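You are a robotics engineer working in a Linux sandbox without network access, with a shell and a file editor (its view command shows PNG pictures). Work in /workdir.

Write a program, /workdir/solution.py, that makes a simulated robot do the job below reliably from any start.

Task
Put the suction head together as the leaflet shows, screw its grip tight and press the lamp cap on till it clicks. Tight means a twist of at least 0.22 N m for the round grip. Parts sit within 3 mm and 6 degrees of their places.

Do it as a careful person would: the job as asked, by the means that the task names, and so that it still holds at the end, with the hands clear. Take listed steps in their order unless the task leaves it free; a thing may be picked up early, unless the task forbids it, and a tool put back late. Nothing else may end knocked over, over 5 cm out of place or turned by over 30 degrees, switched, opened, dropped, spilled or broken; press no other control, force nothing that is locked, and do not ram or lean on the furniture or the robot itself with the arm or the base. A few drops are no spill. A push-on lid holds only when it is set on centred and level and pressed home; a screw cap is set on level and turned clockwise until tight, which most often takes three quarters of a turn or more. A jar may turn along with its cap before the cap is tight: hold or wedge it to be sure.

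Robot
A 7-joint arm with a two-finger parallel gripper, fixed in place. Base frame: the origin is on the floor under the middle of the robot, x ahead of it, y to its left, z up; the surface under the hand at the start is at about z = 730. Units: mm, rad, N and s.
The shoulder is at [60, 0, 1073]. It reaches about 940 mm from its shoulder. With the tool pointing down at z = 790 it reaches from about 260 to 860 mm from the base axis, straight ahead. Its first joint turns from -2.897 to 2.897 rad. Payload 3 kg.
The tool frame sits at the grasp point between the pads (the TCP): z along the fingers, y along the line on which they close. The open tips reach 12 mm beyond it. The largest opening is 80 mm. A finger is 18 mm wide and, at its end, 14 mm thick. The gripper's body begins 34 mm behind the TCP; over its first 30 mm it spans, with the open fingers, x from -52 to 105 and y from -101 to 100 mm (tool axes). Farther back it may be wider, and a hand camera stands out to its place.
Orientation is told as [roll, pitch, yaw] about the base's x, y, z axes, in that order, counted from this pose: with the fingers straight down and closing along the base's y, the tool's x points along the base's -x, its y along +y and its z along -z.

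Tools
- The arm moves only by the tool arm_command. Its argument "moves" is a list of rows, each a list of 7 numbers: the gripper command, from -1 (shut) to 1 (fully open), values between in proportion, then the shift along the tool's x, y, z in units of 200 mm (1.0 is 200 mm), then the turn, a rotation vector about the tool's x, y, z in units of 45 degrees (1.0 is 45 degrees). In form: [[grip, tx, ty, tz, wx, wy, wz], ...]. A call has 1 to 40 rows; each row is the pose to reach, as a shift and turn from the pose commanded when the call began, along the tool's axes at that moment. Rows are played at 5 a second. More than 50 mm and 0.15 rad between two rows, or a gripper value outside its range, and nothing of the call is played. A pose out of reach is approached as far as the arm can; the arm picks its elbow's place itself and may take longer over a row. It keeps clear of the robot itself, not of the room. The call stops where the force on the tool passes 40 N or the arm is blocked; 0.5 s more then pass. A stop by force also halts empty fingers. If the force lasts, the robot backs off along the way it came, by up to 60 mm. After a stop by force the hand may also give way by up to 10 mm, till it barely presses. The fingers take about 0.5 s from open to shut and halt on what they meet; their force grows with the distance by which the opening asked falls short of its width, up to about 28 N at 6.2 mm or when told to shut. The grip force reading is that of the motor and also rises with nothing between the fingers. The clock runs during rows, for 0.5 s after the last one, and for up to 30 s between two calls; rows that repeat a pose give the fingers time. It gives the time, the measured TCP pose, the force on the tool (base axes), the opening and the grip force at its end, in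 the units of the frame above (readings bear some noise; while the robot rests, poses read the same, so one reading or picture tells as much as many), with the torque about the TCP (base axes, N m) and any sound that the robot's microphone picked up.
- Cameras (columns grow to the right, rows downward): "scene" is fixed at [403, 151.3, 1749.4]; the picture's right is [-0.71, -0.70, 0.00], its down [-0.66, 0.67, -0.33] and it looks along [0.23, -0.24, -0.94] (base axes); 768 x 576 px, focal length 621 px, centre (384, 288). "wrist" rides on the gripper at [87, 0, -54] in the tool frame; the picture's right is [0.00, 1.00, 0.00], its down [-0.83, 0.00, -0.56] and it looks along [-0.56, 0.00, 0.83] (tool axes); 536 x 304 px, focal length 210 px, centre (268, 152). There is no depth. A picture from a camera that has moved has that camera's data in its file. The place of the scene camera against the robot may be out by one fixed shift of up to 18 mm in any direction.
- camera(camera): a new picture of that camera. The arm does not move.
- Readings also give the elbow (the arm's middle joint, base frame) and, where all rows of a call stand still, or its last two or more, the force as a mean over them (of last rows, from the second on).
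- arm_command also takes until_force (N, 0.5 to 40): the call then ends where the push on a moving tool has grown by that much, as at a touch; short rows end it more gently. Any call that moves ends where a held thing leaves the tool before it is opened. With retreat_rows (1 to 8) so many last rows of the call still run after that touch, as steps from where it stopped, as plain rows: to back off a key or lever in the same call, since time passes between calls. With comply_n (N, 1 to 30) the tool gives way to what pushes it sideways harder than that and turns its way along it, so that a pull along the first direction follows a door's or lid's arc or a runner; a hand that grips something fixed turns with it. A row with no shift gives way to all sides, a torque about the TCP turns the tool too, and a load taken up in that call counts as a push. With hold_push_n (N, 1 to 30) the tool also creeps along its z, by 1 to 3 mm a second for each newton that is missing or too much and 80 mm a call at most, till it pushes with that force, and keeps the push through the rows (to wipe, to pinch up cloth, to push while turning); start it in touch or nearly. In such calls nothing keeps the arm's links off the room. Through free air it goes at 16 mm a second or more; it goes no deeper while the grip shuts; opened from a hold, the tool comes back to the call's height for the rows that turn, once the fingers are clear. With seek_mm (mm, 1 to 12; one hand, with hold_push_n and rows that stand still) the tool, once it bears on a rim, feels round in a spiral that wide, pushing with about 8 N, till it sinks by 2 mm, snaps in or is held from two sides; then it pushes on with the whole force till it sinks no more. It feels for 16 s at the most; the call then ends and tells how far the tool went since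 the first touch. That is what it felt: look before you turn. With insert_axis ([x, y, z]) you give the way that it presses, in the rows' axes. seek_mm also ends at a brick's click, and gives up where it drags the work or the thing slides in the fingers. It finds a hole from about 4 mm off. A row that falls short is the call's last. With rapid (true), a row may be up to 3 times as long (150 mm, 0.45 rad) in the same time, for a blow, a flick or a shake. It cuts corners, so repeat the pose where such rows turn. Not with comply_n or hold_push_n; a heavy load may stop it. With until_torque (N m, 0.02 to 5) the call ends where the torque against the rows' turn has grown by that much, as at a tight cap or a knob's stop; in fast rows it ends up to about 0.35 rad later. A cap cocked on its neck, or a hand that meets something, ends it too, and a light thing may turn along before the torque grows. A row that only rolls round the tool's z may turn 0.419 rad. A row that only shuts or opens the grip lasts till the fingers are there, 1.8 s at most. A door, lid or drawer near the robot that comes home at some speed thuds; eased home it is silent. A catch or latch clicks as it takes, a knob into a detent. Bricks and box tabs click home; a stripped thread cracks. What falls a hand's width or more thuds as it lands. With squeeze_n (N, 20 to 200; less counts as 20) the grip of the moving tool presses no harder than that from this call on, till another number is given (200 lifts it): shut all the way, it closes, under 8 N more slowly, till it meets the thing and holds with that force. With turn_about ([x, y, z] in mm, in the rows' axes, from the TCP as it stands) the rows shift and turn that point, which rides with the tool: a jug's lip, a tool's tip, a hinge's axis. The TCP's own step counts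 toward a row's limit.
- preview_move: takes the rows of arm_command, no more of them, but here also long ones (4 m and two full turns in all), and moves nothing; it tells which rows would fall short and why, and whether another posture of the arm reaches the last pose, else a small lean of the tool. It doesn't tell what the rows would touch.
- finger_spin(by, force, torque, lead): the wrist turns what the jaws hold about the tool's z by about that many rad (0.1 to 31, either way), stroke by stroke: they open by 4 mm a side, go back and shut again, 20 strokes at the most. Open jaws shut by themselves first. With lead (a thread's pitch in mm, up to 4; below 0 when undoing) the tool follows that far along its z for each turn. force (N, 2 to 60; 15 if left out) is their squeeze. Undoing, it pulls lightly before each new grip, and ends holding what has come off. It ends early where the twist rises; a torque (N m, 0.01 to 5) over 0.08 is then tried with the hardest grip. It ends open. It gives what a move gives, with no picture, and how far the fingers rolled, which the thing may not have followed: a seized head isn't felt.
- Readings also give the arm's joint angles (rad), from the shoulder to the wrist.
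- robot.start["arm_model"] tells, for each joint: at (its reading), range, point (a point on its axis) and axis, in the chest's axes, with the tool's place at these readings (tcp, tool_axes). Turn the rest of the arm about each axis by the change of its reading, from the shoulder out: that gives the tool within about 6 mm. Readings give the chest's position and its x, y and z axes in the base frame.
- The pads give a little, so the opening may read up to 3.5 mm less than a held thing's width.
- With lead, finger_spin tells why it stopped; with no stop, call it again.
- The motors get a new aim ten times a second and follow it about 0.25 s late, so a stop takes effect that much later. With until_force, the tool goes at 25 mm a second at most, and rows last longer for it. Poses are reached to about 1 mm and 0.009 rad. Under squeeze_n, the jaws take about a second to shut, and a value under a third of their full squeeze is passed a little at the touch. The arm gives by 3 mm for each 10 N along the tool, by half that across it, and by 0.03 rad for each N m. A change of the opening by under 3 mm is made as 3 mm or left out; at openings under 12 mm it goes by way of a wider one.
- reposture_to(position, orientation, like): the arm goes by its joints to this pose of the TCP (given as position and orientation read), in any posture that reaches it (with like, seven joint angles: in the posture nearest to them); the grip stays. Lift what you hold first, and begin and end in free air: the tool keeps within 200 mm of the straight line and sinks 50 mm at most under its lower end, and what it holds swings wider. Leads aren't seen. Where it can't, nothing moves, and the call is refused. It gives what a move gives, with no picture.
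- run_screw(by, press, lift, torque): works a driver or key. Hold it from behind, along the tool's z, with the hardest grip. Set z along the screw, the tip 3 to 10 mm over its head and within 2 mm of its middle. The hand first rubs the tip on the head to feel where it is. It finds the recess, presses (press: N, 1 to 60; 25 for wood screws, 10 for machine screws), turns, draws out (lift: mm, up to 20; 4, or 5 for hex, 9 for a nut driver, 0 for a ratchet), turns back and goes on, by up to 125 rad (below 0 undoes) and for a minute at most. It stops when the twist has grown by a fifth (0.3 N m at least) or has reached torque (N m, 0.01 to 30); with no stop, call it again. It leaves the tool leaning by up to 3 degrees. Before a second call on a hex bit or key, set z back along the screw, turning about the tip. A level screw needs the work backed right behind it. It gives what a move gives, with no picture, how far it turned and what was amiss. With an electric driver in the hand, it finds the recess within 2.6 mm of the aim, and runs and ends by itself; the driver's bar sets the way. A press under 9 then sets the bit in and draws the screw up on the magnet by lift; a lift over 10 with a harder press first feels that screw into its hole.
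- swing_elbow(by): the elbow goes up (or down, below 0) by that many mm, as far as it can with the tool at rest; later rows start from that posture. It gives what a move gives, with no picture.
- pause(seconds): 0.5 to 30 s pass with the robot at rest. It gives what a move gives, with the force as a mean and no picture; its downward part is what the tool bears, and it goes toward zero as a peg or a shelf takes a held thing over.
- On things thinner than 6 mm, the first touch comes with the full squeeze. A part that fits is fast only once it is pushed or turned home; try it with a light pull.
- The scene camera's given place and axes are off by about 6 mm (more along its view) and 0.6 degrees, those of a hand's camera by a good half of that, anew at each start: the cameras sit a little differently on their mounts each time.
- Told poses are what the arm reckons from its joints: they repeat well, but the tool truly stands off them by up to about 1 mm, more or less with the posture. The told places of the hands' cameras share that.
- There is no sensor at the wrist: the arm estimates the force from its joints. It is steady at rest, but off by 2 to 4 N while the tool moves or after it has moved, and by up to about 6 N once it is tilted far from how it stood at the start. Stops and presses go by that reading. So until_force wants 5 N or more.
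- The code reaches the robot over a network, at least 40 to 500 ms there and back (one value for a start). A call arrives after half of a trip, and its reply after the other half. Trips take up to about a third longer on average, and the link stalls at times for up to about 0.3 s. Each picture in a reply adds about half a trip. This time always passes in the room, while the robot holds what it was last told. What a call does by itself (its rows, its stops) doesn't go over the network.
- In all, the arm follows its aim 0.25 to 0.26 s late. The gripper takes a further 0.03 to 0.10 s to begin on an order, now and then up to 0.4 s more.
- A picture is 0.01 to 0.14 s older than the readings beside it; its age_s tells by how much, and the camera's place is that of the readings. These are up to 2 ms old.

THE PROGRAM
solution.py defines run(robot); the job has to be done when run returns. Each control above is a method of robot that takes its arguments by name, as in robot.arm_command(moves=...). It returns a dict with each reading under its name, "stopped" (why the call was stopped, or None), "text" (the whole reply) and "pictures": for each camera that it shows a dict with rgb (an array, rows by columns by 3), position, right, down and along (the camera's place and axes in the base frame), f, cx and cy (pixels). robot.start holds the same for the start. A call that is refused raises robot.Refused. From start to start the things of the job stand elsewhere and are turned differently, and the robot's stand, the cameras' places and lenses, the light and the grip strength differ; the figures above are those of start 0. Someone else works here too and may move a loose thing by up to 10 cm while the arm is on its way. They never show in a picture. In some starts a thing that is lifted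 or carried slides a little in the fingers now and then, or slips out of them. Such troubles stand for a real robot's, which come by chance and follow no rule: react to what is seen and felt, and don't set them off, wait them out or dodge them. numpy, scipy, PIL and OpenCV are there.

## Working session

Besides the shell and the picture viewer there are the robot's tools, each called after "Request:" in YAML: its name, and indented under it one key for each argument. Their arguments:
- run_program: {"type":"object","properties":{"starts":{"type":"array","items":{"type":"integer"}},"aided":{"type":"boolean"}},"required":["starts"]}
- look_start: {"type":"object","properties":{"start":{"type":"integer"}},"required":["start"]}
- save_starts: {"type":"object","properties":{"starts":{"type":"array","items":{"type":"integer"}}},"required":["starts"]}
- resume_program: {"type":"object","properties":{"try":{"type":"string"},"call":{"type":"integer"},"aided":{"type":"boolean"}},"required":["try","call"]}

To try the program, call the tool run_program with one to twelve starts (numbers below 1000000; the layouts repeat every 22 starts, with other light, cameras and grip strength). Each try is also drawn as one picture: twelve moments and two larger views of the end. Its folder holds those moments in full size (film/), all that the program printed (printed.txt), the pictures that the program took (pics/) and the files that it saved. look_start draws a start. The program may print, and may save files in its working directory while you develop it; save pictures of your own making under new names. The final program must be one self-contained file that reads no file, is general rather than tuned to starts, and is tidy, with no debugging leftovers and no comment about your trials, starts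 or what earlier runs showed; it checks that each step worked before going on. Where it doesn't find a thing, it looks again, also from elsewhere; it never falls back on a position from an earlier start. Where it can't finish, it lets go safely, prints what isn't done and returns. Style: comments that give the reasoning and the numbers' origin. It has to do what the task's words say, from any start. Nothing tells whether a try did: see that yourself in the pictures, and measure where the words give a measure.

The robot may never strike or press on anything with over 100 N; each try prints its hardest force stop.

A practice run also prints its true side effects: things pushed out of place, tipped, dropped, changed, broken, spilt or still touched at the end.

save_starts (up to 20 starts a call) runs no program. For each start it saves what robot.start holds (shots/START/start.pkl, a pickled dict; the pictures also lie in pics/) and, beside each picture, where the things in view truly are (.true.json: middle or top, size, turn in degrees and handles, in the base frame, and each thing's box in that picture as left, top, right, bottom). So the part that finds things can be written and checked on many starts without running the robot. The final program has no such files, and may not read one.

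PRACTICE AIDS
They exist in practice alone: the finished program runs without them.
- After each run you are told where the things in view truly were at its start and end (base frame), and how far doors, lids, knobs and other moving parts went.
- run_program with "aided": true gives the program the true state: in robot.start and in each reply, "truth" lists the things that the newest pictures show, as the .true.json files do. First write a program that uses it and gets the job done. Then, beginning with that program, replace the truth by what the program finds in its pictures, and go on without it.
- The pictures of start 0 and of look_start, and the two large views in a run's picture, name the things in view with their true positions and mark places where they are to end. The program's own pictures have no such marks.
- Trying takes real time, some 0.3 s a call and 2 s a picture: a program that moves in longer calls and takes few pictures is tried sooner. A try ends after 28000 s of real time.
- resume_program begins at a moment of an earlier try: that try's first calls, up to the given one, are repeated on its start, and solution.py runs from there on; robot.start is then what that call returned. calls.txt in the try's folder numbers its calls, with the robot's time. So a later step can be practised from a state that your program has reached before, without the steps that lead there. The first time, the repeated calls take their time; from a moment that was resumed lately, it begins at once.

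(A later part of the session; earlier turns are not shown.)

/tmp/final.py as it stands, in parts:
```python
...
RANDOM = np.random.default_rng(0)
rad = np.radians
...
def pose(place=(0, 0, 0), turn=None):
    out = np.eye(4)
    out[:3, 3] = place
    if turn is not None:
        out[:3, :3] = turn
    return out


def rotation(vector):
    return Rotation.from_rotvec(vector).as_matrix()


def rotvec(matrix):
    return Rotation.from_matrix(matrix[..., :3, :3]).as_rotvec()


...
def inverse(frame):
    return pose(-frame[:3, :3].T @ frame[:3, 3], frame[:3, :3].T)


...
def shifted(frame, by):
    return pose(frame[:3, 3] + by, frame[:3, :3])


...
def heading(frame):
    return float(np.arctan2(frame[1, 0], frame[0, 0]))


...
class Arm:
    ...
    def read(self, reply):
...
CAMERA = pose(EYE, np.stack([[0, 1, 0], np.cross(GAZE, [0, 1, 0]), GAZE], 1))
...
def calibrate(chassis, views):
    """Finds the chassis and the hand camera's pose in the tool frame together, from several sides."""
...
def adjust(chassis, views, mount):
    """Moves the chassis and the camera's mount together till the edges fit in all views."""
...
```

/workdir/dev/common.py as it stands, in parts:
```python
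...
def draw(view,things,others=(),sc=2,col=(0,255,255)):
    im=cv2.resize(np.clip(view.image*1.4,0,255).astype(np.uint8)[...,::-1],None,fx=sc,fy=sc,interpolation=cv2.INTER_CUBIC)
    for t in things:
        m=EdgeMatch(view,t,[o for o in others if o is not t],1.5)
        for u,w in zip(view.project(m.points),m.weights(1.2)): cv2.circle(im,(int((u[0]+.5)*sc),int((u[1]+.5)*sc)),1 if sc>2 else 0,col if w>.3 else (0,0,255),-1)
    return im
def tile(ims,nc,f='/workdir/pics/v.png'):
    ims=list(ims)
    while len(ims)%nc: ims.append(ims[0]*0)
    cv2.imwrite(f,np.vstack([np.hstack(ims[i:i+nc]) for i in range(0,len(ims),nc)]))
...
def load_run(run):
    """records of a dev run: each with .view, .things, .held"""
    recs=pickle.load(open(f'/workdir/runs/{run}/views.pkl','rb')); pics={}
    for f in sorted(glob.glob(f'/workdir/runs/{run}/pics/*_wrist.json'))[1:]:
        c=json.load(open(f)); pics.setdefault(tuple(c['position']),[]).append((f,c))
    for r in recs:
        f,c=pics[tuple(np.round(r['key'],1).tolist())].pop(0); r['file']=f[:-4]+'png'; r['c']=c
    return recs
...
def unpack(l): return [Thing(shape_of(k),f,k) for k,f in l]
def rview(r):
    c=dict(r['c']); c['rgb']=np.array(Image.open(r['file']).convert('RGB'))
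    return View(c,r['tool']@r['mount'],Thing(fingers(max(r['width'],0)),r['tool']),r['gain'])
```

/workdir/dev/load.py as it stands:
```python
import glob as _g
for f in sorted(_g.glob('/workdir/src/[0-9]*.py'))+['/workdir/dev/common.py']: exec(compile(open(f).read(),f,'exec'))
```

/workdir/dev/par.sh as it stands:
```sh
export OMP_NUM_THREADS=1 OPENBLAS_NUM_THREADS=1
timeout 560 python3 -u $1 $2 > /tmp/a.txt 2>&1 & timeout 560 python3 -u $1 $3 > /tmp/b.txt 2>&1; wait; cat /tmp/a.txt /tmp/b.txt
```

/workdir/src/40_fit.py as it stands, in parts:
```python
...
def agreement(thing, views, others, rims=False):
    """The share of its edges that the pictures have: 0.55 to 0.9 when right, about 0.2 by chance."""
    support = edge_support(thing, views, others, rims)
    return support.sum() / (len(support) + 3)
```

```bash
cd /workdir; awk '$1<=420' runs/026_start79/log.txt | grep -v -E " call | find " | cut -c1-170; grep -h "^[0-9]* mount " runs/02[56]*/log.txt | cut -c1-200
```

```text
0 board [666.0,96.0] [824.0,308.0] 90.00
33 mount [-1.07,-0.87,3.39]r[0.5,0.3,0.8] chassis chassis@[639.9,98.2,793.1]/0 -90.05 [0.77,0.79,0.64,0.81,0.9,0.78]
66 leaflet [69.86,206.04,-8.0]r[0.0,-0.0,-0.1] 0.58
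66 STEP mount -41.00 
107  grasp mount@[529.1,284.8,750.5]/0 pitch 8 at [0.0,0.0,32.5] w 38 56 yaw 61 tilt 8 gap 15 strain 0.45
137   before grip [0.21,-0.22,0.78] 0.85
143   width 37.20 38 24.50 [0.3,-0.4,-0.3]
144   held [-0.16,-0.1,-0.0]r[0.0,-0.0,0.0] 0.44 slid [1.13,-0.0,-1.34]r[0.0,-0.3,-0.0] 0.44 0.00 
148    marks 1.00 [1.0,1.0,1.0,1.0] 82
148  seating yaw 89.95 short 2 gap 3.02
153    marks 0.62 [0.47,0.79,0.47,0.79] 81
153   chassis [0.05,1.02,0.26]r[0.0,-0.0,0.2] 0.65
157    marks 0.70 [0.66,0.73,0.66,0.73] 66
157   chassis [0.01,0.96,0.45]r[0.0,-0.0,0.3] 0.62
164   lowered left 16.17 off [-0.67,0.4] [-0.2,-1.4,-1.9] 
171   lowered left 8.47 off [-8.88,-0.69] [0.9,-1.9,-1.2] SEEK
176    marks 0.12 [0.22,0.03,0.22,0.03] 52
176   held [0.02,-0.0,0.0]r[-0.0,0.0,-0.0] 0.09 slid [13.8,-0.0,-11.74]r[0.0,17.8,-0.0] 0.25 0.09 SLID
176   chassis [-0.46,1.18,0.44]r[0.0,-0.0,0.2] 0.66
183    marks 0.54 [0.25,0.67,0.25,0.67] 52
183   chassis [-1.38,1.1,1.04]r[0.0,-0.0,0.4] 0.72
187   lowered left 21.94 off [1.12,-0.31] [-1.9,0.4,0.4] 
202   lowered left 18.36 off [1.81,0.01] [1.1,-0.1,1.0] SEEK
207    marks 0.90 [0.93,0.93] 30
207   chassis [-1.56,2.0,0.74]r[0.0,-0.0,0.1] 0.76
211    marks 0.52 [0.73,0.48,0.73,0.48] 63
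211   chassis [-1.7,1.69,0.79]r[0.0,-0.0,0.1] 0.72
215   lowered left 19.16 off [-0.16,0.31] [0.5,-2.5,0.6] 
233   lowered left 18.82 off [1.74,-3.04] [1.5,2.3,4.8] SEEK
234 TROUBLE mount the mount does not go in
234 STEP mount -41.00 shaken
237   unwind [-0.3,0.45,0.52,2.08,-0.08,0.64,-1.35]
241    reposture [0.22,0.26,0.02,1.92,0.0,0.96,-0.79]
241  put down mount@[580.1,318.2,752.2]/0 yaw 90.00 tilt 10.31
250   touched down 16.64
250 TROUBLE mount something is in the way of setting the mount down
250 STEP mount -41.00 shaken
253  put down mount@[559.6,-221.8,752.2]/0 yaw 90.00 tilt 10.31
263   touched down 16.12
263 TROUBLE mount something is in the way of setting the mount down
263 STEP mount -41.00 shaken
266  put down mount@[739.6,-201.9,752.2]/0 yaw 90.00 tilt 10.31
274   touched down 15.93
291   chassis [-0.61,-0.8,1.1]r[0.0,-0.0,0.0] 0.58
291   chassis [1.43,-1.04,0.09]r[-0.0,0.0,-0.0] 0.84
291 STEP mount -41.00 
303  grasp mount@[739.6,-220.1,750.2]/0 pitch 8 at [0.0,0.0,32.5] w 38 56 yaw 11 tilt 7 gap 12.02 strain 0.59
329   before grip [-0.56,-0.62,0.52] 0.89
335   width 37.20 38 23.70 [1.5,0.6,-0.9]
336   held [-0.58,-0.11,-0.03]r[0.0,-0.0,0.0] 0.50 slid [0.3,-0.0,-0.76]r[-0.0,0.3,-0.0] 0.47 0.01 
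340    marks 0.95 [0.96,0.93,0.96,0.93] 96
340  seating yaw 89.92 short 2 gap 3.20
346    marks 0.55 [0.5,0.61,0.5,0.61] 84
346   chassis [0.29,0.14,-0.01]r[0.0,-0.0,0.2] 0.74
352    marks 0.77 [0.76,0.79,0.76,0.79] 61
352   chassis [-0.54,-0.25,0.15]r[0.0,-0.0,0.2] 0.75
358   lowered left 2.14 off [-0.54,-0.05] [-1.1,0.6,1.1] 
362   chassis [-0.69,-0.19,0.05]r[0.0,-0.0,0.2] 0.80
362   seated [0.52,-0.23,-0.24] 0.15 0.88
362 STEP cup -87.00 
376  grasp cup@[518.8,182.4,757.9]/0 pitch 0 at [0.0,0.0,36.5] w 42 60 yaw 51 tilt 0 gap 15 strain 0.85
383   before grip [0.13,-0.07,0.33] 0.67
389   width 41.60 42 23.70 [-0.1,-1.0,-1.9]
390   held [-0.33,-0.11,-0.02]r[0.0,-0.0,0.0] 0.47 slid [-0.68,-0.0,0.07]r[-0.0,0.5,-0.0] 0.47 -0.00 
394    marks 0.99 [1.0,0.99,1.0,0.99] 97
394  seating yaw 60.12 short 0 gap 5.79
399    marks 0.92 [1.0,0.89,1.0,0.89] 108
399   chassis [-0.01,-0.76,-0.12]r[0.0,-0.0,0.2] 0.73
402    marks 0.95 [1.0,0.94,1.0,0.94] 102
402   chassis [-0.07,-0.73,-0.09]r[0.0,-0.0,0.3] 0.76
405   lowered left -0.53 off [-0.83,0.38] [-1.0,-1.4,0.9] 
409   chassis [-0.13,-0.6,0.03]r[0.0,-0.0,0.3] 0.75
409   seated [0.29,-0.51,-0.26] 0.37 0.80
409 STEP motor -41.00 
34 mount [0.24,-1.69,3.68]r[-0.1,-0.2,-0.2] chassis chassis@[639.7,-49.5,792.5]/0 -89.87 [0.82,0.87,0.8,0.81,0.89,0.83]
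30 mount [-0.29,2.61,0.75]r[-0.3,0.1,-0.0] chassis chassis@[639.8,49.8,792.8]/0 -90.06 [0.78,0.91,0.88,0.89,0.92,0.81]
33 mount [1.32,1.29,0.67]r[0.2,-0.2,-0.1] chassis chassis@[558.7,417.5,792.0]/0 -44.96 [0.8,0.92,0.88,0.87,0.91,0.82]
38 mount [-3.82,-0.38,-0.91]r[-0.3,0.2,-0.0] chassis chassis@[488.7,487.5,793.4]/0 -45.02 [0.79,0.86,0.91,0.91,0.9,0.84]
30 mount [-1.74,-0.19,10.09]r[0.0,-0.1,0.3] chassis chassis@[640.9,-50.6,793.0]/0 -90.18 [0.81,0.88,0.88,0.89,0.91,0.79]
30 mount [2.5,1.19,9.02]r[-0.1,0.1,-0.0] chassis chassis@[640.9,-0.4,793.6]/0 -90.08 [0.8,0.92,0.87,0.89,0.91,0.77]
32 mount [-1.86,2.6,-7.7]r[0.3,0.3,0.0] chassis chassis@[640.4,-0.8,792.9]/0 -89.97 [0.8,0.93,0.9,0.89,0.9,0.86]
32 mount [0.71,2.95,3.54]r[0.3,0.1,-0.4] chassis chassis@[639.8,-50.0,792.9]/0 -90.02 [0.79,0.91,0.89,0.87,0.91,0.79]
37 mount [3.9,2.87,0.59]r[0.1,0.3,0.0] chassis chassis@[639.3,-50.4,791.9]/0 -89.97 [0.8,0.9,0.87,0.87,0.88,0.79]
30 mount [3.26,1.29,6.42]r[-0.1,0.4,0.1] chassis chassis@[640.1,50.8,792.4]/0 -89.86 [0.79,0.91,0.88,0.86,0.9,0.77]
35 mount [-0.81,-0.93,-1.01]r[-0.1,-0.2,-0.3] chassis chassis@[690.0,99.9,792.9]/0 -89.97 [0.81,0.91,0.86,0.85,0.89,0.82]
32 mount [-2.83,1.09,1.66]r[-0.2,-0.1,0.2] chassis chassis@[640.4,0.0,793.6]/0 -89.91 [0.78,0.9,0.81,0.81,0.9,0.77]
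35 mount [-0.88,2.7,0.14]r[-0.3,0.2,0.1] chassis chassis@[639.7,-0.2,792.8]/0 -90.12 [0.81,0.91,0.91,0.91,0.89,0.85]
38 mount [1.3,-1.44,1.58]r[-0.4,0.2,-0.2] chassis chassis@[639.7,-0.6,793.1]/0 -90.12 [0.79,0.89,0.85,0.85,0.9,0.74]
29 mount [1.57,-1.88,-3.05]r[-0.1,-0.1,0.2] chassis chassis@[639.7,-50.3,792.2]/0 -90.00 [0.82,0.89,0.83,0.81,0.89,0.84]
30 mount [-1.02,-0.35,4.61]r[0.1,0.1,-0.2] chassis chassis@[640.0,0.0,792.0]/0 -90.00 [0.8,0.91,0.86,0.86,0.92,0.79]
33 mount [-1.07,-0.87,3.39]r[0.5,0.3,0.8] chassis chassis@[639.9,98.2,793.1]/0 -90.05 [0.77,0.79,0.64,0.81,0.9,0.78]
34 mount [2.72,-5.37,-1.78]r[0.3,-0.4,0.5] chassis chassis@[640.5,0.7,793.4]/0 -90.04 [0.82,0.88,0.9,0.88,0.91,0.83]
30 mount [0.4,2.35,-0.83]r[0.0,-0.0,-0.0] chassis chassis@[639.6,-0.4,792.3]/0 -90.09 [0.79,0.92,0.88,0.87,0.89,0.8]
33 mount [1.05,0.56,-2.41]r[-0.1,-0.1,-0.0] chassis chassis@[639.4,50.2,792.2]/0 -90.09 [0.8,0.92,0.88,0.87,0.9,0.85]
34 mount [-4.17,0.15,-3.84]r[0.2,-0.0,-0.1] chassis chassis@[522.7,452.5,792.3]/0 -44.94 [0.81,0.92,0.88,0.9,0.91,0.83]
31 mount [-1.14,-1.73,-1.95]r[-0.1,0.1,0.2] chassis chassis@[640.1,-49.9,792.4]/0 -89.98 [0.76,0.88,0.81,0.87,0.87,0.71]
31 mount [1.53,1.43,-3.6]r[-0.1,-0.2,0.3] chassis chassis@[640.1,49.9,793.1]/0 -90.08 [0.82,0.93,0.88,0.89,0.9,0.8]
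34 mount [2.29,-5.46,1.73]r[0.3,-0.0,0.1] chassis chassis@[489.3,488.4,791.6]/0 -45.08 [0.78,0.78,0.79,0.82,0.88,0.82]
```

```bash
cd /workdir; cat src/50_find.py
```

```text
# ----------------------------------------------------------------------------------------------
# Finding things: a pose is good where the shape's skin falls on its own colours in every view.
# ----------------------------------------------------------------------------------------------

def silhouette(view, thing, rim):
    mask = np.zeros(view.size[::-1], np.uint8)
    for solid in thing.shape.solids:
        corners = view.project(apply(thing.frame, solid.corners()))
        outline = cv2.convexHull(corners.clip(-2e4, 2e4).round().astype(np.int32))
        cv2.fillConvexPoly(mask, outline, 1)
        cv2.polylines(mask, [outline], True, 1, rim)
    return mask > 0


class Evidence:
    """The colours of some views, without what the fingers and the known things explain."""

    def __init__(self, views, known):
        self.views, self.known = views, []
        self.maps = [view.colours.copy() for view in views]
        for view, scores in zip(views, self.maps):
            # The floor and the walls are grey too, so greys count only over the table.
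            table = (scores[[COLOUR['board'], COLOUR['table']]].max(0) > 0).astype(np.uint8)
            table = cv2.findNonZero(cv2.erode(table, np.ones((7, 7))))
            if table is not None:
                scores[GREYS] *= cv2.fillConvexPoly(np.zeros_like(scores[0]), cv2.convexHull(table), 1)
            scores[:, silhouette(view, view.hand, 7)] = 0
        for thing in known:
            self.explain(thing)

    def explain(self, thing):
        """Blanks a thing out; in front of a grey one, other colours still tell of something else."""
        self.known.append(thing)
        plain = thing.kind != 'leaflet' and all(COLOUR[c] < GREYS.stop for c in thing.shape.colours)
        for view, scores in zip(self.views, self.maps):
            mask = silhouette(view, thing, 3)
            scores[:, mask] = np.maximum(scores[:, mask], 0) * plain
            scores[GREYS, mask] = 0

    def score(self, shape, frames, coarse=1):
        """For each frame: the skin's pixels on its colours less those off them, and all its pixels."""
        points, normals, areas, colours = shape.skin(coarse * max(3, round(shape.reach / 8)))
        points, frames = (points - shape.middle).astype(np.float32), frames @ pose(shape.middle)
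        total, seen = np.zeros(len(frames)), np.zeros(len(frames))
        for view, scores in zip(self.views, self.maps):
            local = (inverse(view.frame) @ frames).astype(np.float32)
            near = view.shows(view.project(frames[:, :3, 3]), -view.focal * shape.reach / 100)
            near &= norm(local[:, :3, 3], axis=1) < 650     # farther off, a cell is under 6 pixels wide
            turns, shifts = local[near, :3, :3], local[near, :3, 3]
            x, y, depth = (turns[:, k] @ points.T + shifts[:, k:k + 1] for k in range(3))
            eyes = -np.einsum('nij,ni->nj', turns, shifts)
            facing = (eyes @ normals.T - (normals * points).sum(1)) / norm(eyes, axis=1, keepdims=True)
            column, row = ((view.focal * v / np.maximum(depth, 1) + c + 0.5).astype(int)
                           for v, c in zip((x, y), view.centre))
            inside = (column > 0) & (column < view.size[0]) & (row > 0) & (row < view.size[1])
            pixels = inside * np.maximum(facing, 0) * areas * (view.focal / np.maximum(depth, 60)) ** 2
            votes = pixels * scores[colours, row * inside, column * inside]
            total[near] += votes.sum(1)
            seen[near] += np.abs(votes).sum(1)
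        return total, seen

    def settle(self, thing, spread, rounds=4, count=60):
        """Random search round a pose; spread: three shifts (mm) and three turns (degrees)."""
        step = best_of(lambda steps: self.score(thing.shape, nudged(thing.frame, steps, thing.middle))[0],
                       np.r_[spread[:3], rad(spread[3:])], rounds, count)
        return thing.at(nudged(thing.frame, step, thing.middle))

    def rays_on(self, colour, count):
        """Eyes and directions of rays through unexplained pixels of a colour, picked at random."""
        eyes, rays = [], []
        for view, scores in zip(self.views, self.maps):
            patches = cv2.erode((scores[colour] > 0.3).astype(np.uint8), np.ones((3, 3)))
            pixels = np.argwhere(patches)[:, ::-1].astype(float)
            eyes.append(np.tile(view.eye, (len(pixels), 1)))
            rays.append(view.rays(pixels))
        eyes, rays = np.vstack(eyes), np.vstack(rays)
        downward = np.flatnonzero(rays[:, 2] < -0.3)
        pick = RANDOM.choice(downward, count) if len(downward) else downward
        return eyes[pick], rays[pick]


class Bench:
    """The board with its fixtures, and the table under it."""

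    def __init__(self, frame):
        self.frame = frame
        self.fixtures = [Thing(shape, frame @ place, kind) for kind, (shape, place) in FIXTURES.items()]
        self.leaflet = []                       # the sheet and its wedge, once they are found
        top = Box(*(BOARD_MIDDLE + [[-1], [1]] * BOARD_HALF).T, (0, 0), 'board')
        self.rim = apply(frame, np.vstack([points for points, _ in top.edges(UP, 3)]))

    def add_leaflet(self, views):
        shape, place = LEAFLET
        slides = np.array([self.frame @ pose([u, 210, TABLE_Z - BOARD_Z]) @ place for u in range(-200, 300, 4)])
        rough = Thing(shape, slides[Evidence(views, []).score(shape, slides)[0].argmax()], 'leaflet')
        leaflet = fit_edges(rough, views, [], (5, 4, 0, 0, 0, 1), self.frame[:3, :3], wide=6)
        dbg('leaflet', inverse(self.frame) @ leaflet.frame @ inverse(place), agreement(leaflet, views, []))
        self.leaflet = [leaflet, Thing(WEDGE, leaflet.frame @ inverse(place), 'wedge')]

    def local(self, points):
        return apply(inverse(self.frame), points)

    def beyond_board(self, points):
        return (np.abs(self.local(points)[..., :2] - BOARD_MIDDLE) - BOARD_HALF).max(-1)

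    def floor(self, points):
        return self.frame[2, 3] + np.where(self.beyond_board(points) > 0, TABLE_Z - BOARD_Z, 0)

    def within(self, points):
        flat = self.local(points)[..., :2]
        return ((flat > WORK_LOW) & (flat < WORK_HIGH)).all(-1)

    def resting(self, thing):
        """The thing laid flat on the side that is most nearly down, on the board or the table."""
        turn = thing.frame[:3, :3]
        up = thing.shape.resting_up(turn[2])
        flat = thing.at(nudged(thing.frame, np.r_[0, 0, 0, swing(turn @ up, UP)], thing.middle))
        return flat.at(shifted(flat.frame, (self.floor(flat.middle) - flat.bottom) * UP))


def guesses(shape, colour, side, evidence, bench, aloft, count=6000):
    """Poses with one side down, each putting a point of the skin on a pixel of that colour.

    They rest on the bench or, if aloft, are up to 10 cm over it and next to a known thing.
    """
    key = COLOUR[colour]
    points, normals, _, colours = shape.skin(3.0)
    points, normals = points[colours == key] @ side.T, normals[colours == key] @ side.T
    eyes, rays = evidence.rays_on(key, count)
    spins = rotation(RANDOM.uniform(0, 2 * np.pi, (count, 1)) * UP)[:len(eyes)]
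    tries = RANDOM.integers(len(points), size=(len(eyes), 4))       # take one that faces the eye
    facing = -np.einsum('nij,nkj,ni->nk', spins, normals[tries], rays)
    offsets = np.einsum('nij,nj->ni', spins, points[tries[np.arange(len(eyes)), facing.argmax(1)]])
    frames = np.tile(np.eye(4), (len(eyes), 1, 1))
    frames[:, :3, :3] = spins @ side
    lift = aloft * 100 * RANDOM.uniform(size=len(eyes)) ** 2 - (shape.corners @ side[2]).min()
    floor = BOARD_Z
    for _ in range(2):
        reach = (floor + lift + offsets[:, 2] - eyes[:, 2]) / rays[:, 2]
        frames[:, :3, 3] = eyes + reach[:, None] * rays - offsets
        middles = (frames @ [*shape.middle, 1])[:, :3]
        floor = bench.floor(middles)
    keep = bench.within(middles)
    if aloft:
        keep &= np.any([thing.distance(middles) < shape.reach for thing in evidence.known], 0)
    return frames[keep]


def rough_places(kind, evidence, bench, hints, aloft):
    """The few best places by colour for each side that may be down, best first, with their scores."""
    shape = SHAPES[kind]
    tips = range(0, 181, 30 if aloft else 90)
    sides = [about(1, rad(tip)) for tip in tips] + [about(0, rad(tip)) for tip in tips[1:-1] if not shape.round]
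    spread = (3, 3, 3, 8, 8, 8) if aloft else (3, 3, 0.3, 0, 0, 8)
    found = [Thing(shape, frame, kind) for frame in hints]
    for side in sides:
        frames = np.vstack([guesses(shape, colour, side, evidence, bench, aloft) for colour in KIT[kind][1].split()])
        frames = frames[np.argsort(-evidence.score(shape, frames, coarse=3)[0])[:500]]
        middles, totals = (frames @ [*shape.middle, 1])[:, :3], evidence.score(shape, frames)[0]
        for _ in range(2 if aloft else 3 if shape.round else 6):
            if np.any(totals > -np.inf):
                best = totals.argmax()
                found.append(evidence.settle(Thing(shape, frames[best], kind), spread, rounds=4 + 2 * aloft))
                axes = [2] if shape.round else [0, 1]
                alike = (np.abs((frames * frames[best])[:, :3, axes].sum(1)) > 0.9).all(1)
                totals[alike & (norm(middles - middles[best], axis=1) < 15)] = -np.inf
    totals, seen = evidence.score(shape, np.reshape([thing.frame for thing in found], (-1, 4, 4)))
    return [(totals[n], found[n]) for n in np.argsort(-totals) if totals[n] > 0.3 * seen[n] > 0]


def button_sign(cell, views, others):
    """Above zero if a cell has its button at the end that its pose says, below if at the other.

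    The button has under a third of the greenness of the ring round it; a plain end has all of it.
    """
    body, button = cell.shape.solids
    ring, ends, total = body.ring(12), ((1, button.high[2], body.high[2]), (-1, 0, 0)), 0
    for view, (side, middle, shoulder) in itertools.product(views, ends):
        points = apply(cell.frame, np.vstack([1.5 * ring + middle * UP, 6.6 * ring + shoulder * UP]))
        to_eye = view.eye - points[0]
        facing = side * unit(to_eye) @ cell.frame[:3, 2]
        if facing > 0.15 and view.sees(points, others).mean() > 0.9:
            red, green, _ = np.log(view.sample(view.project(points)[None])[0].clip(0) + 5).T
            inner, outer = np.median((green - red).reshape(2, -1), axis=1)
            total += side * (facing / norm(to_eye)) ** 2 * np.clip(0.65 - inner / max(outer, 0.2), -0.35, 0.35)
    return total


def pin_down(roughs, evidence, bench, aloft):
    """The exact pose of a part from rough ones: either end first, flat or leaning on something.

    Edges that are there count for a pose and missing ones against it; colours count a little.
    Parts are set out upright and flat, so any other pose has to fit better to be believed.
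    """
    def rated(thing, slack):
        thing = fit_edges(thing, evidence.views, evidence.known, slack, wide=5)
        value = ((edge_support(thing, evidence.views, evidence.known) - 0.3).sum()
                 + evidence.score(thing.shape, thing.frame[None])[0][0] / 25)
        return value + 0.1 * abs(value) * (lean(thing.frame) < rad(45)), thing

    def half_turned(thing, axis):
        return thing.at(nudged(thing.frame, np.r_[0, 0, 0, np.pi * thing.frame[:3, axis]], thing.middle))

    free = 2, 2, 2, 8, 8, 3
    ways = [rough if aloft else bench.resting(rough) for rough in roughs]
    ways += [half_turned(way, 0) for way in ways if lean(way.frame) > rad(45)]
    ways += [half_turned(way, 2) for way in ways if way.kind == 'cover']
    ways = sorted((rated(way, free if aloft else (2, 2, 0.5, 0, 0, 4)) for way in ways), key=lambda way: -way[0])
    for _, way in ways[:2]:
        way = evidence.settle(way, (3, 3, 3, 10, 10, 3))
        for _ in range(2):
            value, way = rated(way, free)
        if aloft or angle_between(way.frame[:3, 2], bench.resting(way).frame[:3, 2]) > rad(4):
            ways.append((value - 0.15 * abs(value) * (not aloft), way))
    best = max(ways, key=lambda way: way[0])[1]
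    if best.kind == 'cell' and button_sign(best, evidence.views, evidence.known) < 0:
        return half_turned(best, 0)
    return best


def find(kind, evidence, bench, hints, aloft=False):
    """The best place for a part of that kind among what is unexplained, and how well it agrees."""
    places = rough_places(kind, evidence, bench, hints, aloft)
    for _ in range(3):
        if not places:
            break
        total, first = places[0]
        here = [item for item in places if norm((item[1].middle - first.middle)[:2]) < first.shape.reach]
        places = [item for item in places if not any(item is other for other in here)]
        sides = {tuple(np.round(thing.frame[2, 2:3] if thing.shape.round else thing.frame[2, :3])): thing
                 for score, thing in here[::-1] if score > 0.6 * total}
        thing = pin_down(sides.values(), evidence, bench, aloft)
        share = agreement(thing, evidence.views, evidence.known)
        dbg('  find', 'aloft' * aloft, thing, total, share)
        taken = any(other.kind in KIT and norm(other.middle - thing.middle) < 10 for other in evidence.known)
        if share > (0.5 if aloft else 0.35) and not taken:
            return thing, share
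    return None, 0


def find_board(picture):
    """The board's pose in the scene camera's picture, good to 30 mm, or None."""
    axes = np.stack([picture['right'], picture['down'], picture['along']], 1)
    view = View(picture, pose(picture['position'], axes))
    xs, ys = np.meshgrid(np.arange(-200, 1200, 4.0), np.arange(-1000, 1200, 4.0))
    pixels = view.project(np.stack([xs, ys, 0 * xs + BOARD_Z], -1))
    teal = (colour_scores(view.sample(pixels))[COLOUR['board']] > -0.2) & view.shows(pixels)
    teal = cv2.morphologyEx(teal.astype(np.uint8), cv2.MORPH_OPEN, np.ones((5, 5)))
    _, labels, stats, _ = cv2.connectedComponentsWithStats(teal)
    teal = (teal > 0) & (stats[labels, cv2.CC_STAT_AREA] > 300)     # the arm may cut it in pieces
    if not teal.any():
        return None
    middle, size, angle = cv2.minAreaRect(np.stack([xs[teal], ys[teal]], 1).astype(np.float32))
    turn = about(2, rad(angle + 90 * (size[0] < size[1])))
    if turn[:2, 1] @ middle < 0:                # its y axis points away from the robot
        turn = turn @ about(2, np.pi)
    dbg('board', middle, size, angle)
    whole = np.abs(np.sort(size)[::-1] - 2 * BOARD_HALF).max() < 100
    return pose([*middle, BOARD_Z], turn) @ pose([*-BOARD_MIDDLE, 0]) if whole else None


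def white_balance(image):
    """The gains that bring the board in this picture to BOARD_RGB."""
    return BOARD_RGB / np.median(image[colour_scores(image)[COLOUR['board']] > -0.5], 0)


def calibrate(chassis, views):
    """Finds the chassis and the hand camera's pose in the tool frame together, from several sides."""
    # Each view by itself sees the chassis shifted by the mount's error, which turns with the hand.
    rough = Evidence(views, []).settle(chassis, (15, 15, 0, 0, 0, 1), rounds=6, count=80)
    alone = [fit_edges(rough, [view], [], (6, 6, 4, 0, 0, 1), wide=14).frame for view in views]
    rows = np.vstack([np.hstack([np.eye(3), -view.frame[:3, :3]]) for view in views])
    seen = np.concatenate([frame[:3, 3] for frame in alone]) - np.tile([0, 0, BOARD_Z], len(views))
    step = np.linalg.solve(rows.T @ rows + np.diag([0, 0, 10, 0.01, 0.01, 0.01]), rows.T @ seen)
    chassis.frame = pose(step[:3] + BOARD_Z * UP, alone[0][:3, :3])
    return adjust(chassis, views, inverse(views[0].hand.frame) @ views[0].frame @ pose(step[3:]))


def adjust(chassis, views, mount):
    """Moves the chassis and the camera's mount together till the edges fit in all views."""
    firmness = np.diag(np.r_[[1e-3] * 3, 1e9, 1e9, 1, [1e-2] * 3, [1e3] * 3])   # the chassis is level
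    for search in (3, 3, 2, 2, 1.5, 1.5):
        normal, right = firmness.copy(), np.zeros(12)
        for view in views:
            view.frame = view.hand.frame @ mount
            match = EdgeMatch(view, chassis, [], search)
            own = -match.rows(view.eye) @ np.kron(np.eye(2), view.frame[:3, :3])
            rows = np.hstack([match.rows(chassis.middle), own])
            weighted = rows.T * match.weights(0.7 * search)
            normal, right = normal + weighted @ rows, right + weighted @ match.offset
        step = np.linalg.solve(normal, right)
        chassis.frame = nudged(chassis.frame, step[:6], chassis.middle)
        mount = mount @ pose(step[6:9], rotation(step[9:]))
    for view in views:
        view.frame = view.hand.frame @ mount
    return mount
```

```bash
cd /workdir; cat > dev/t_cal2.py <<'E'
import sys
exec(open('/workdir/dev/load.py').read())
def show(tag,ch,views,mount): 
    m=inverse(CAMERA)@mount; print(tag,m[:3,3].round(1),np.degrees(rotvec(m)).round(2),ch.frame[:3,3].round(1),round(np.degrees(heading(ch.frame)),2),np.round([agreement(ch,[v],[]) for v in views],2))
for run in sys.argv[1].split(','):
    recs=load_run(run); gain=recs[6]['gain']
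    for rep in range(2):
        views=[rview(dict(r,gain=gain)) for r in recs[:6]]
        ch=[t for t in unpack(recs[0]['things']) if t.kind=='chassis'][0]
        mount=calibrate(ch,views); show(run,ch,views,mount)
        if rep==0:
            for k in range(2):
                mount=adjust(ch,views,mount); show('   again   ',ch,views,mount)
E
sh dev/par.sh dev/t_cal2.py 026_start79,026_start93 026_start86,026_start80
```

```text
026_start79 [-1.1 -0.9  3.4] [0.48 0.31 0.8 ] [639.9  98.2 738.1] -90.05 [0.77 0.79 0.64 0.81 0.9  0.78]
   again    [-0.8 -1.1  2.8] [0.44 0.22 0.77] [639.8  97.9 738.6] -90.05 [0.78 0.83 0.64 0.84 0.88 0.77]
   again    [-0.6 -1.2  2.5] [0.41 0.18 0.76] [639.7  97.8 738.9] -90.04 [0.78 0.84 0.64 0.85 0.87 0.75]
026_start79 [-1.1 -0.9  3.4] [0.48 0.31 0.8 ] [639.9  98.2 738.1] -90.05 [0.77 0.79 0.64 0.81 0.9  0.78]
026_start93 [ 2.3 -5.5  1.7] [ 0.35 -0.02  0.07] [489.3 488.4 736.6] -45.08 [0.78 0.78 0.79 0.82 0.88 0.82]
   again    [ 2.3 -5.5  1.7] [ 0.35 -0.02  0.07] [489.3 488.4 736.6] -45.08 [0.78 0.78 0.78 0.82 0.88 0.82]
   again    [ 2.3 -5.5  1.7] [ 0.35 -0.02  0.07] [489.3 488.4 736.6] -45.08 [0.78 0.78 0.78 0.82 0.88 0.82]
026_start93 [ 2.3 -5.5  1.7] [ 0.35 -0.02  0.07] [489.3 488.4 736.6] -45.08 [0.78 0.78 0.79 0.82 0.88 0.82]
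026_start86 [ 1.5  1.4 -3.6] [-0.14 -0.23  0.27] [640.1  49.9 738.1] -90.08 [0.82 0.93 0.88 0.89 0.9  0.8 ]
   again    [ 1.5  1.4 -3.6] [-0.14 -0.23  0.27] [640.1  49.9 738.1] -90.08 [0.82 0.93 0.88 0.89 0.9  0.8 ]
   again    [ 1.5  1.4 -3.6] [-0.14 -0.23  0.27] [640.1  49.9 738.1] -90.08 [0.82 0.93 0.88 0.89 0.9  0.8 ]
026_start86 [ 1.5  1.4 -3.6] [-0.14 -0.23  0.27] [640.1  49.9 738.1] -90.08 [0.82 0.93 0.88 0.89 0.9  0.8 ]
026_start80 [ 2.7 -5.4 -1.8] [ 0.32 -0.37  0.54] [640.5   0.7 738.4] -90.04 [0.82 0.88 0.9  0.88 0.91 0.83]
   again    [ 2.7 -5.3 -1.8] [ 0.32 -0.37  0.54] [640.5   0.7 738.4] -90.04 [0.82 0.88 0.9  0.87 0.91 0.83]
   again    [ 2.7 -5.3 -1.8] [ 0.32 -0.37  0.54] [640.5   0.7 738.4] -90.04 [0.82 0.88 0.9  0.88 0.91 0.83]
026_start80 [ 2.7 -5.4 -1.8] [ 0.32 -0.37  0.54] [640.5   0.7 738.4] -90.04 [0.82 0.88 0.9  0.87 0.91 0.83]
```

```bash
cd /workdir; cat > dev/t_cal3.py <<'E'
import sys
exec(open('/workdir/dev/load.py').read())
def show(tag,ch,views,mount): 
    m=inverse(CAMERA)@mount; a=[agreement(ch,[v],[]) for v in views]; print(tag,m[:3,3].round(1),np.degrees(rotvec(m)).round(2),ch.frame[:3,3].round(1),round(np.degrees(heading(ch.frame)),2),np.round(a,2),round(np.mean(a),3))
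for run in sys.argv[1].split(','):
    recs=load_run(run); gain=recs[6]['gain']
    views=[rview(dict(r,gain=gain)) for r in recs[:6]]
    ch=[t for t in unpack(recs[0]['things']) if t.kind=='chassis'][0]
    mount=calibrate(ch,views); show(run,ch,views,mount); f0=ch.frame.copy()
    if run=='026_start79':
        tile([draw(v,[ch],sc=3)[150:800,200:1400] for v in views],2)
    for k in range(8):
        ch.frame=shifted(f0,RANDOM.normal(size=3)*[1,1,.5]); t0=time.time()
        m=adjust(ch,views,mount@pose(RANDOM.normal(size=3)*[1.5,1.5,2.5],rotation(rad(RANDOM.normal(size=3)*.2)))); show(f'   rnd {time.time()-t0:.1f} ',ch,views,m)
E
sh dev/par.sh dev/t_cal3.py 026_start79 026_start93
```

```text
026_start79 [-1.1 -0.9  3.4] [0.48 0.31 0.8 ] [639.9  98.2 738.1] -90.05 [0.77 0.79 0.64 0.81 0.9  0.78] 0.783
   rnd 0.2  [-2.1 -0.3  5.1] [0.61 0.6  0.86] [640.2  99.1 736.6] -90.04 [0.75 0.64 0.74 0.73 0.88 0.8 ] 0.757
   rnd 0.4  [-1.4  0.3  6.3] [0.73 0.41 0.81] [640.4  98.4 735.5] -90.02 [0.76 0.73 0.82 0.65 0.85 0.81] 0.771
   rnd 0.4  [-0.7 -1.2  2.6] [0.42 0.19 0.77] [639.8  97.8 738.8] -90.04 [0.78 0.83 0.64 0.85 0.88 0.76] 0.788
   rnd 0.3  [-1.3  0.2  6.2] [0.72 0.37 0.8 ] [640.4  98.3 735.4] -90.04 [0.76 0.76 0.79 0.65 0.87 0.81] 0.773
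   rnd 0.2  [-1.  -1.   3.2] [0.46 0.28 0.79] [639.9  98.1 738.3] -90.05 [0.78 0.8  0.64 0.82 0.9  0.77] 0.785
   rnd 0.2  [ 1.  -0.5  0. ] [0.03 0.47 0.35] [641.6  99.1 743.9] -89.62 [0.64 0.63 0.41 0.24 0.67 0.58] 0.528
   rnd 0.2  [-8.6 -2.5  3. ] [0.38 0.94 0.5 ] [638.6  95.6 738.6] -89.81 [0.63 0.58 0.14 0.25 0.58 0.77] 0.491
   rnd 0.2  [-4.5 -0.5  2.8] [0.15 0.77 0.9 ] [641.6  98.8 740.5] -90.13 [0.64 0.54 0.22 0.7  0.66 0.7 ] 0.577
026_start93 [ 2.3 -5.5  1.7] [ 0.35 -0.02  0.07] [489.3 488.4 736.6] -45.08 [0.78 0.78 0.79 0.82 0.88 0.82] 0.811
   rnd 0.2  [ 2.1 -5.4  2. ] [0.36 0.03 0.08] [489.2 488.5 736.5] -45.08 [0.79 0.75 0.82 0.82 0.87 0.81] 0.81
   rnd 0.2  [ 2.1 -5.4  2. ] [0.36 0.03 0.08] [489.2 488.5 736.5] -45.08 [0.78 0.75 0.82 0.82 0.87 0.82] 0.81
   rnd 0.4  [ 2.7 -5.6  0.9] [ 0.31 -0.15  0.03] [489.5 488.  737.3] -45.08 [0.78 0.85 0.72 0.84 0.89 0.82] 0.815
   rnd 0.4  [ 2.2 -5.4  1.9] [0.36 0.01 0.07] [489.3 488.4 736.5] -45.08 [0.78 0.77 0.8  0.82 0.88 0.82] 0.811
   rnd 0.4  [ 2.4 -5.5  1.5] [ 0.34 -0.06  0.05] [489.4 488.2 736.8] -45.08 [0.78 0.8  0.76 0.82 0.88 0.82] 0.811
   rnd 0.2  [ 3.  -4.1 -1.4] [ 0.05  0.42 -0.49] [490.1 490.3 742.4] -44.43 [0.58 0.66 0.71 0.26 0.73 0.51] 0.574
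   rnd 0.2  [-0.5 -6.3  5.1] [0.88 0.   0.04] [487.6 486.5 731.4] -45.12 [0.61 0.57 0.77 0.21 0.54 0.62] 0.554
   rnd 0.2  [-1.7 -5.  -1.1] [-0.15  0.44 -0.12] [491.1 489.4 741.5] -44.86 [0.71 0.59 0.2  0.77 0.64 0.81] 0.62
```

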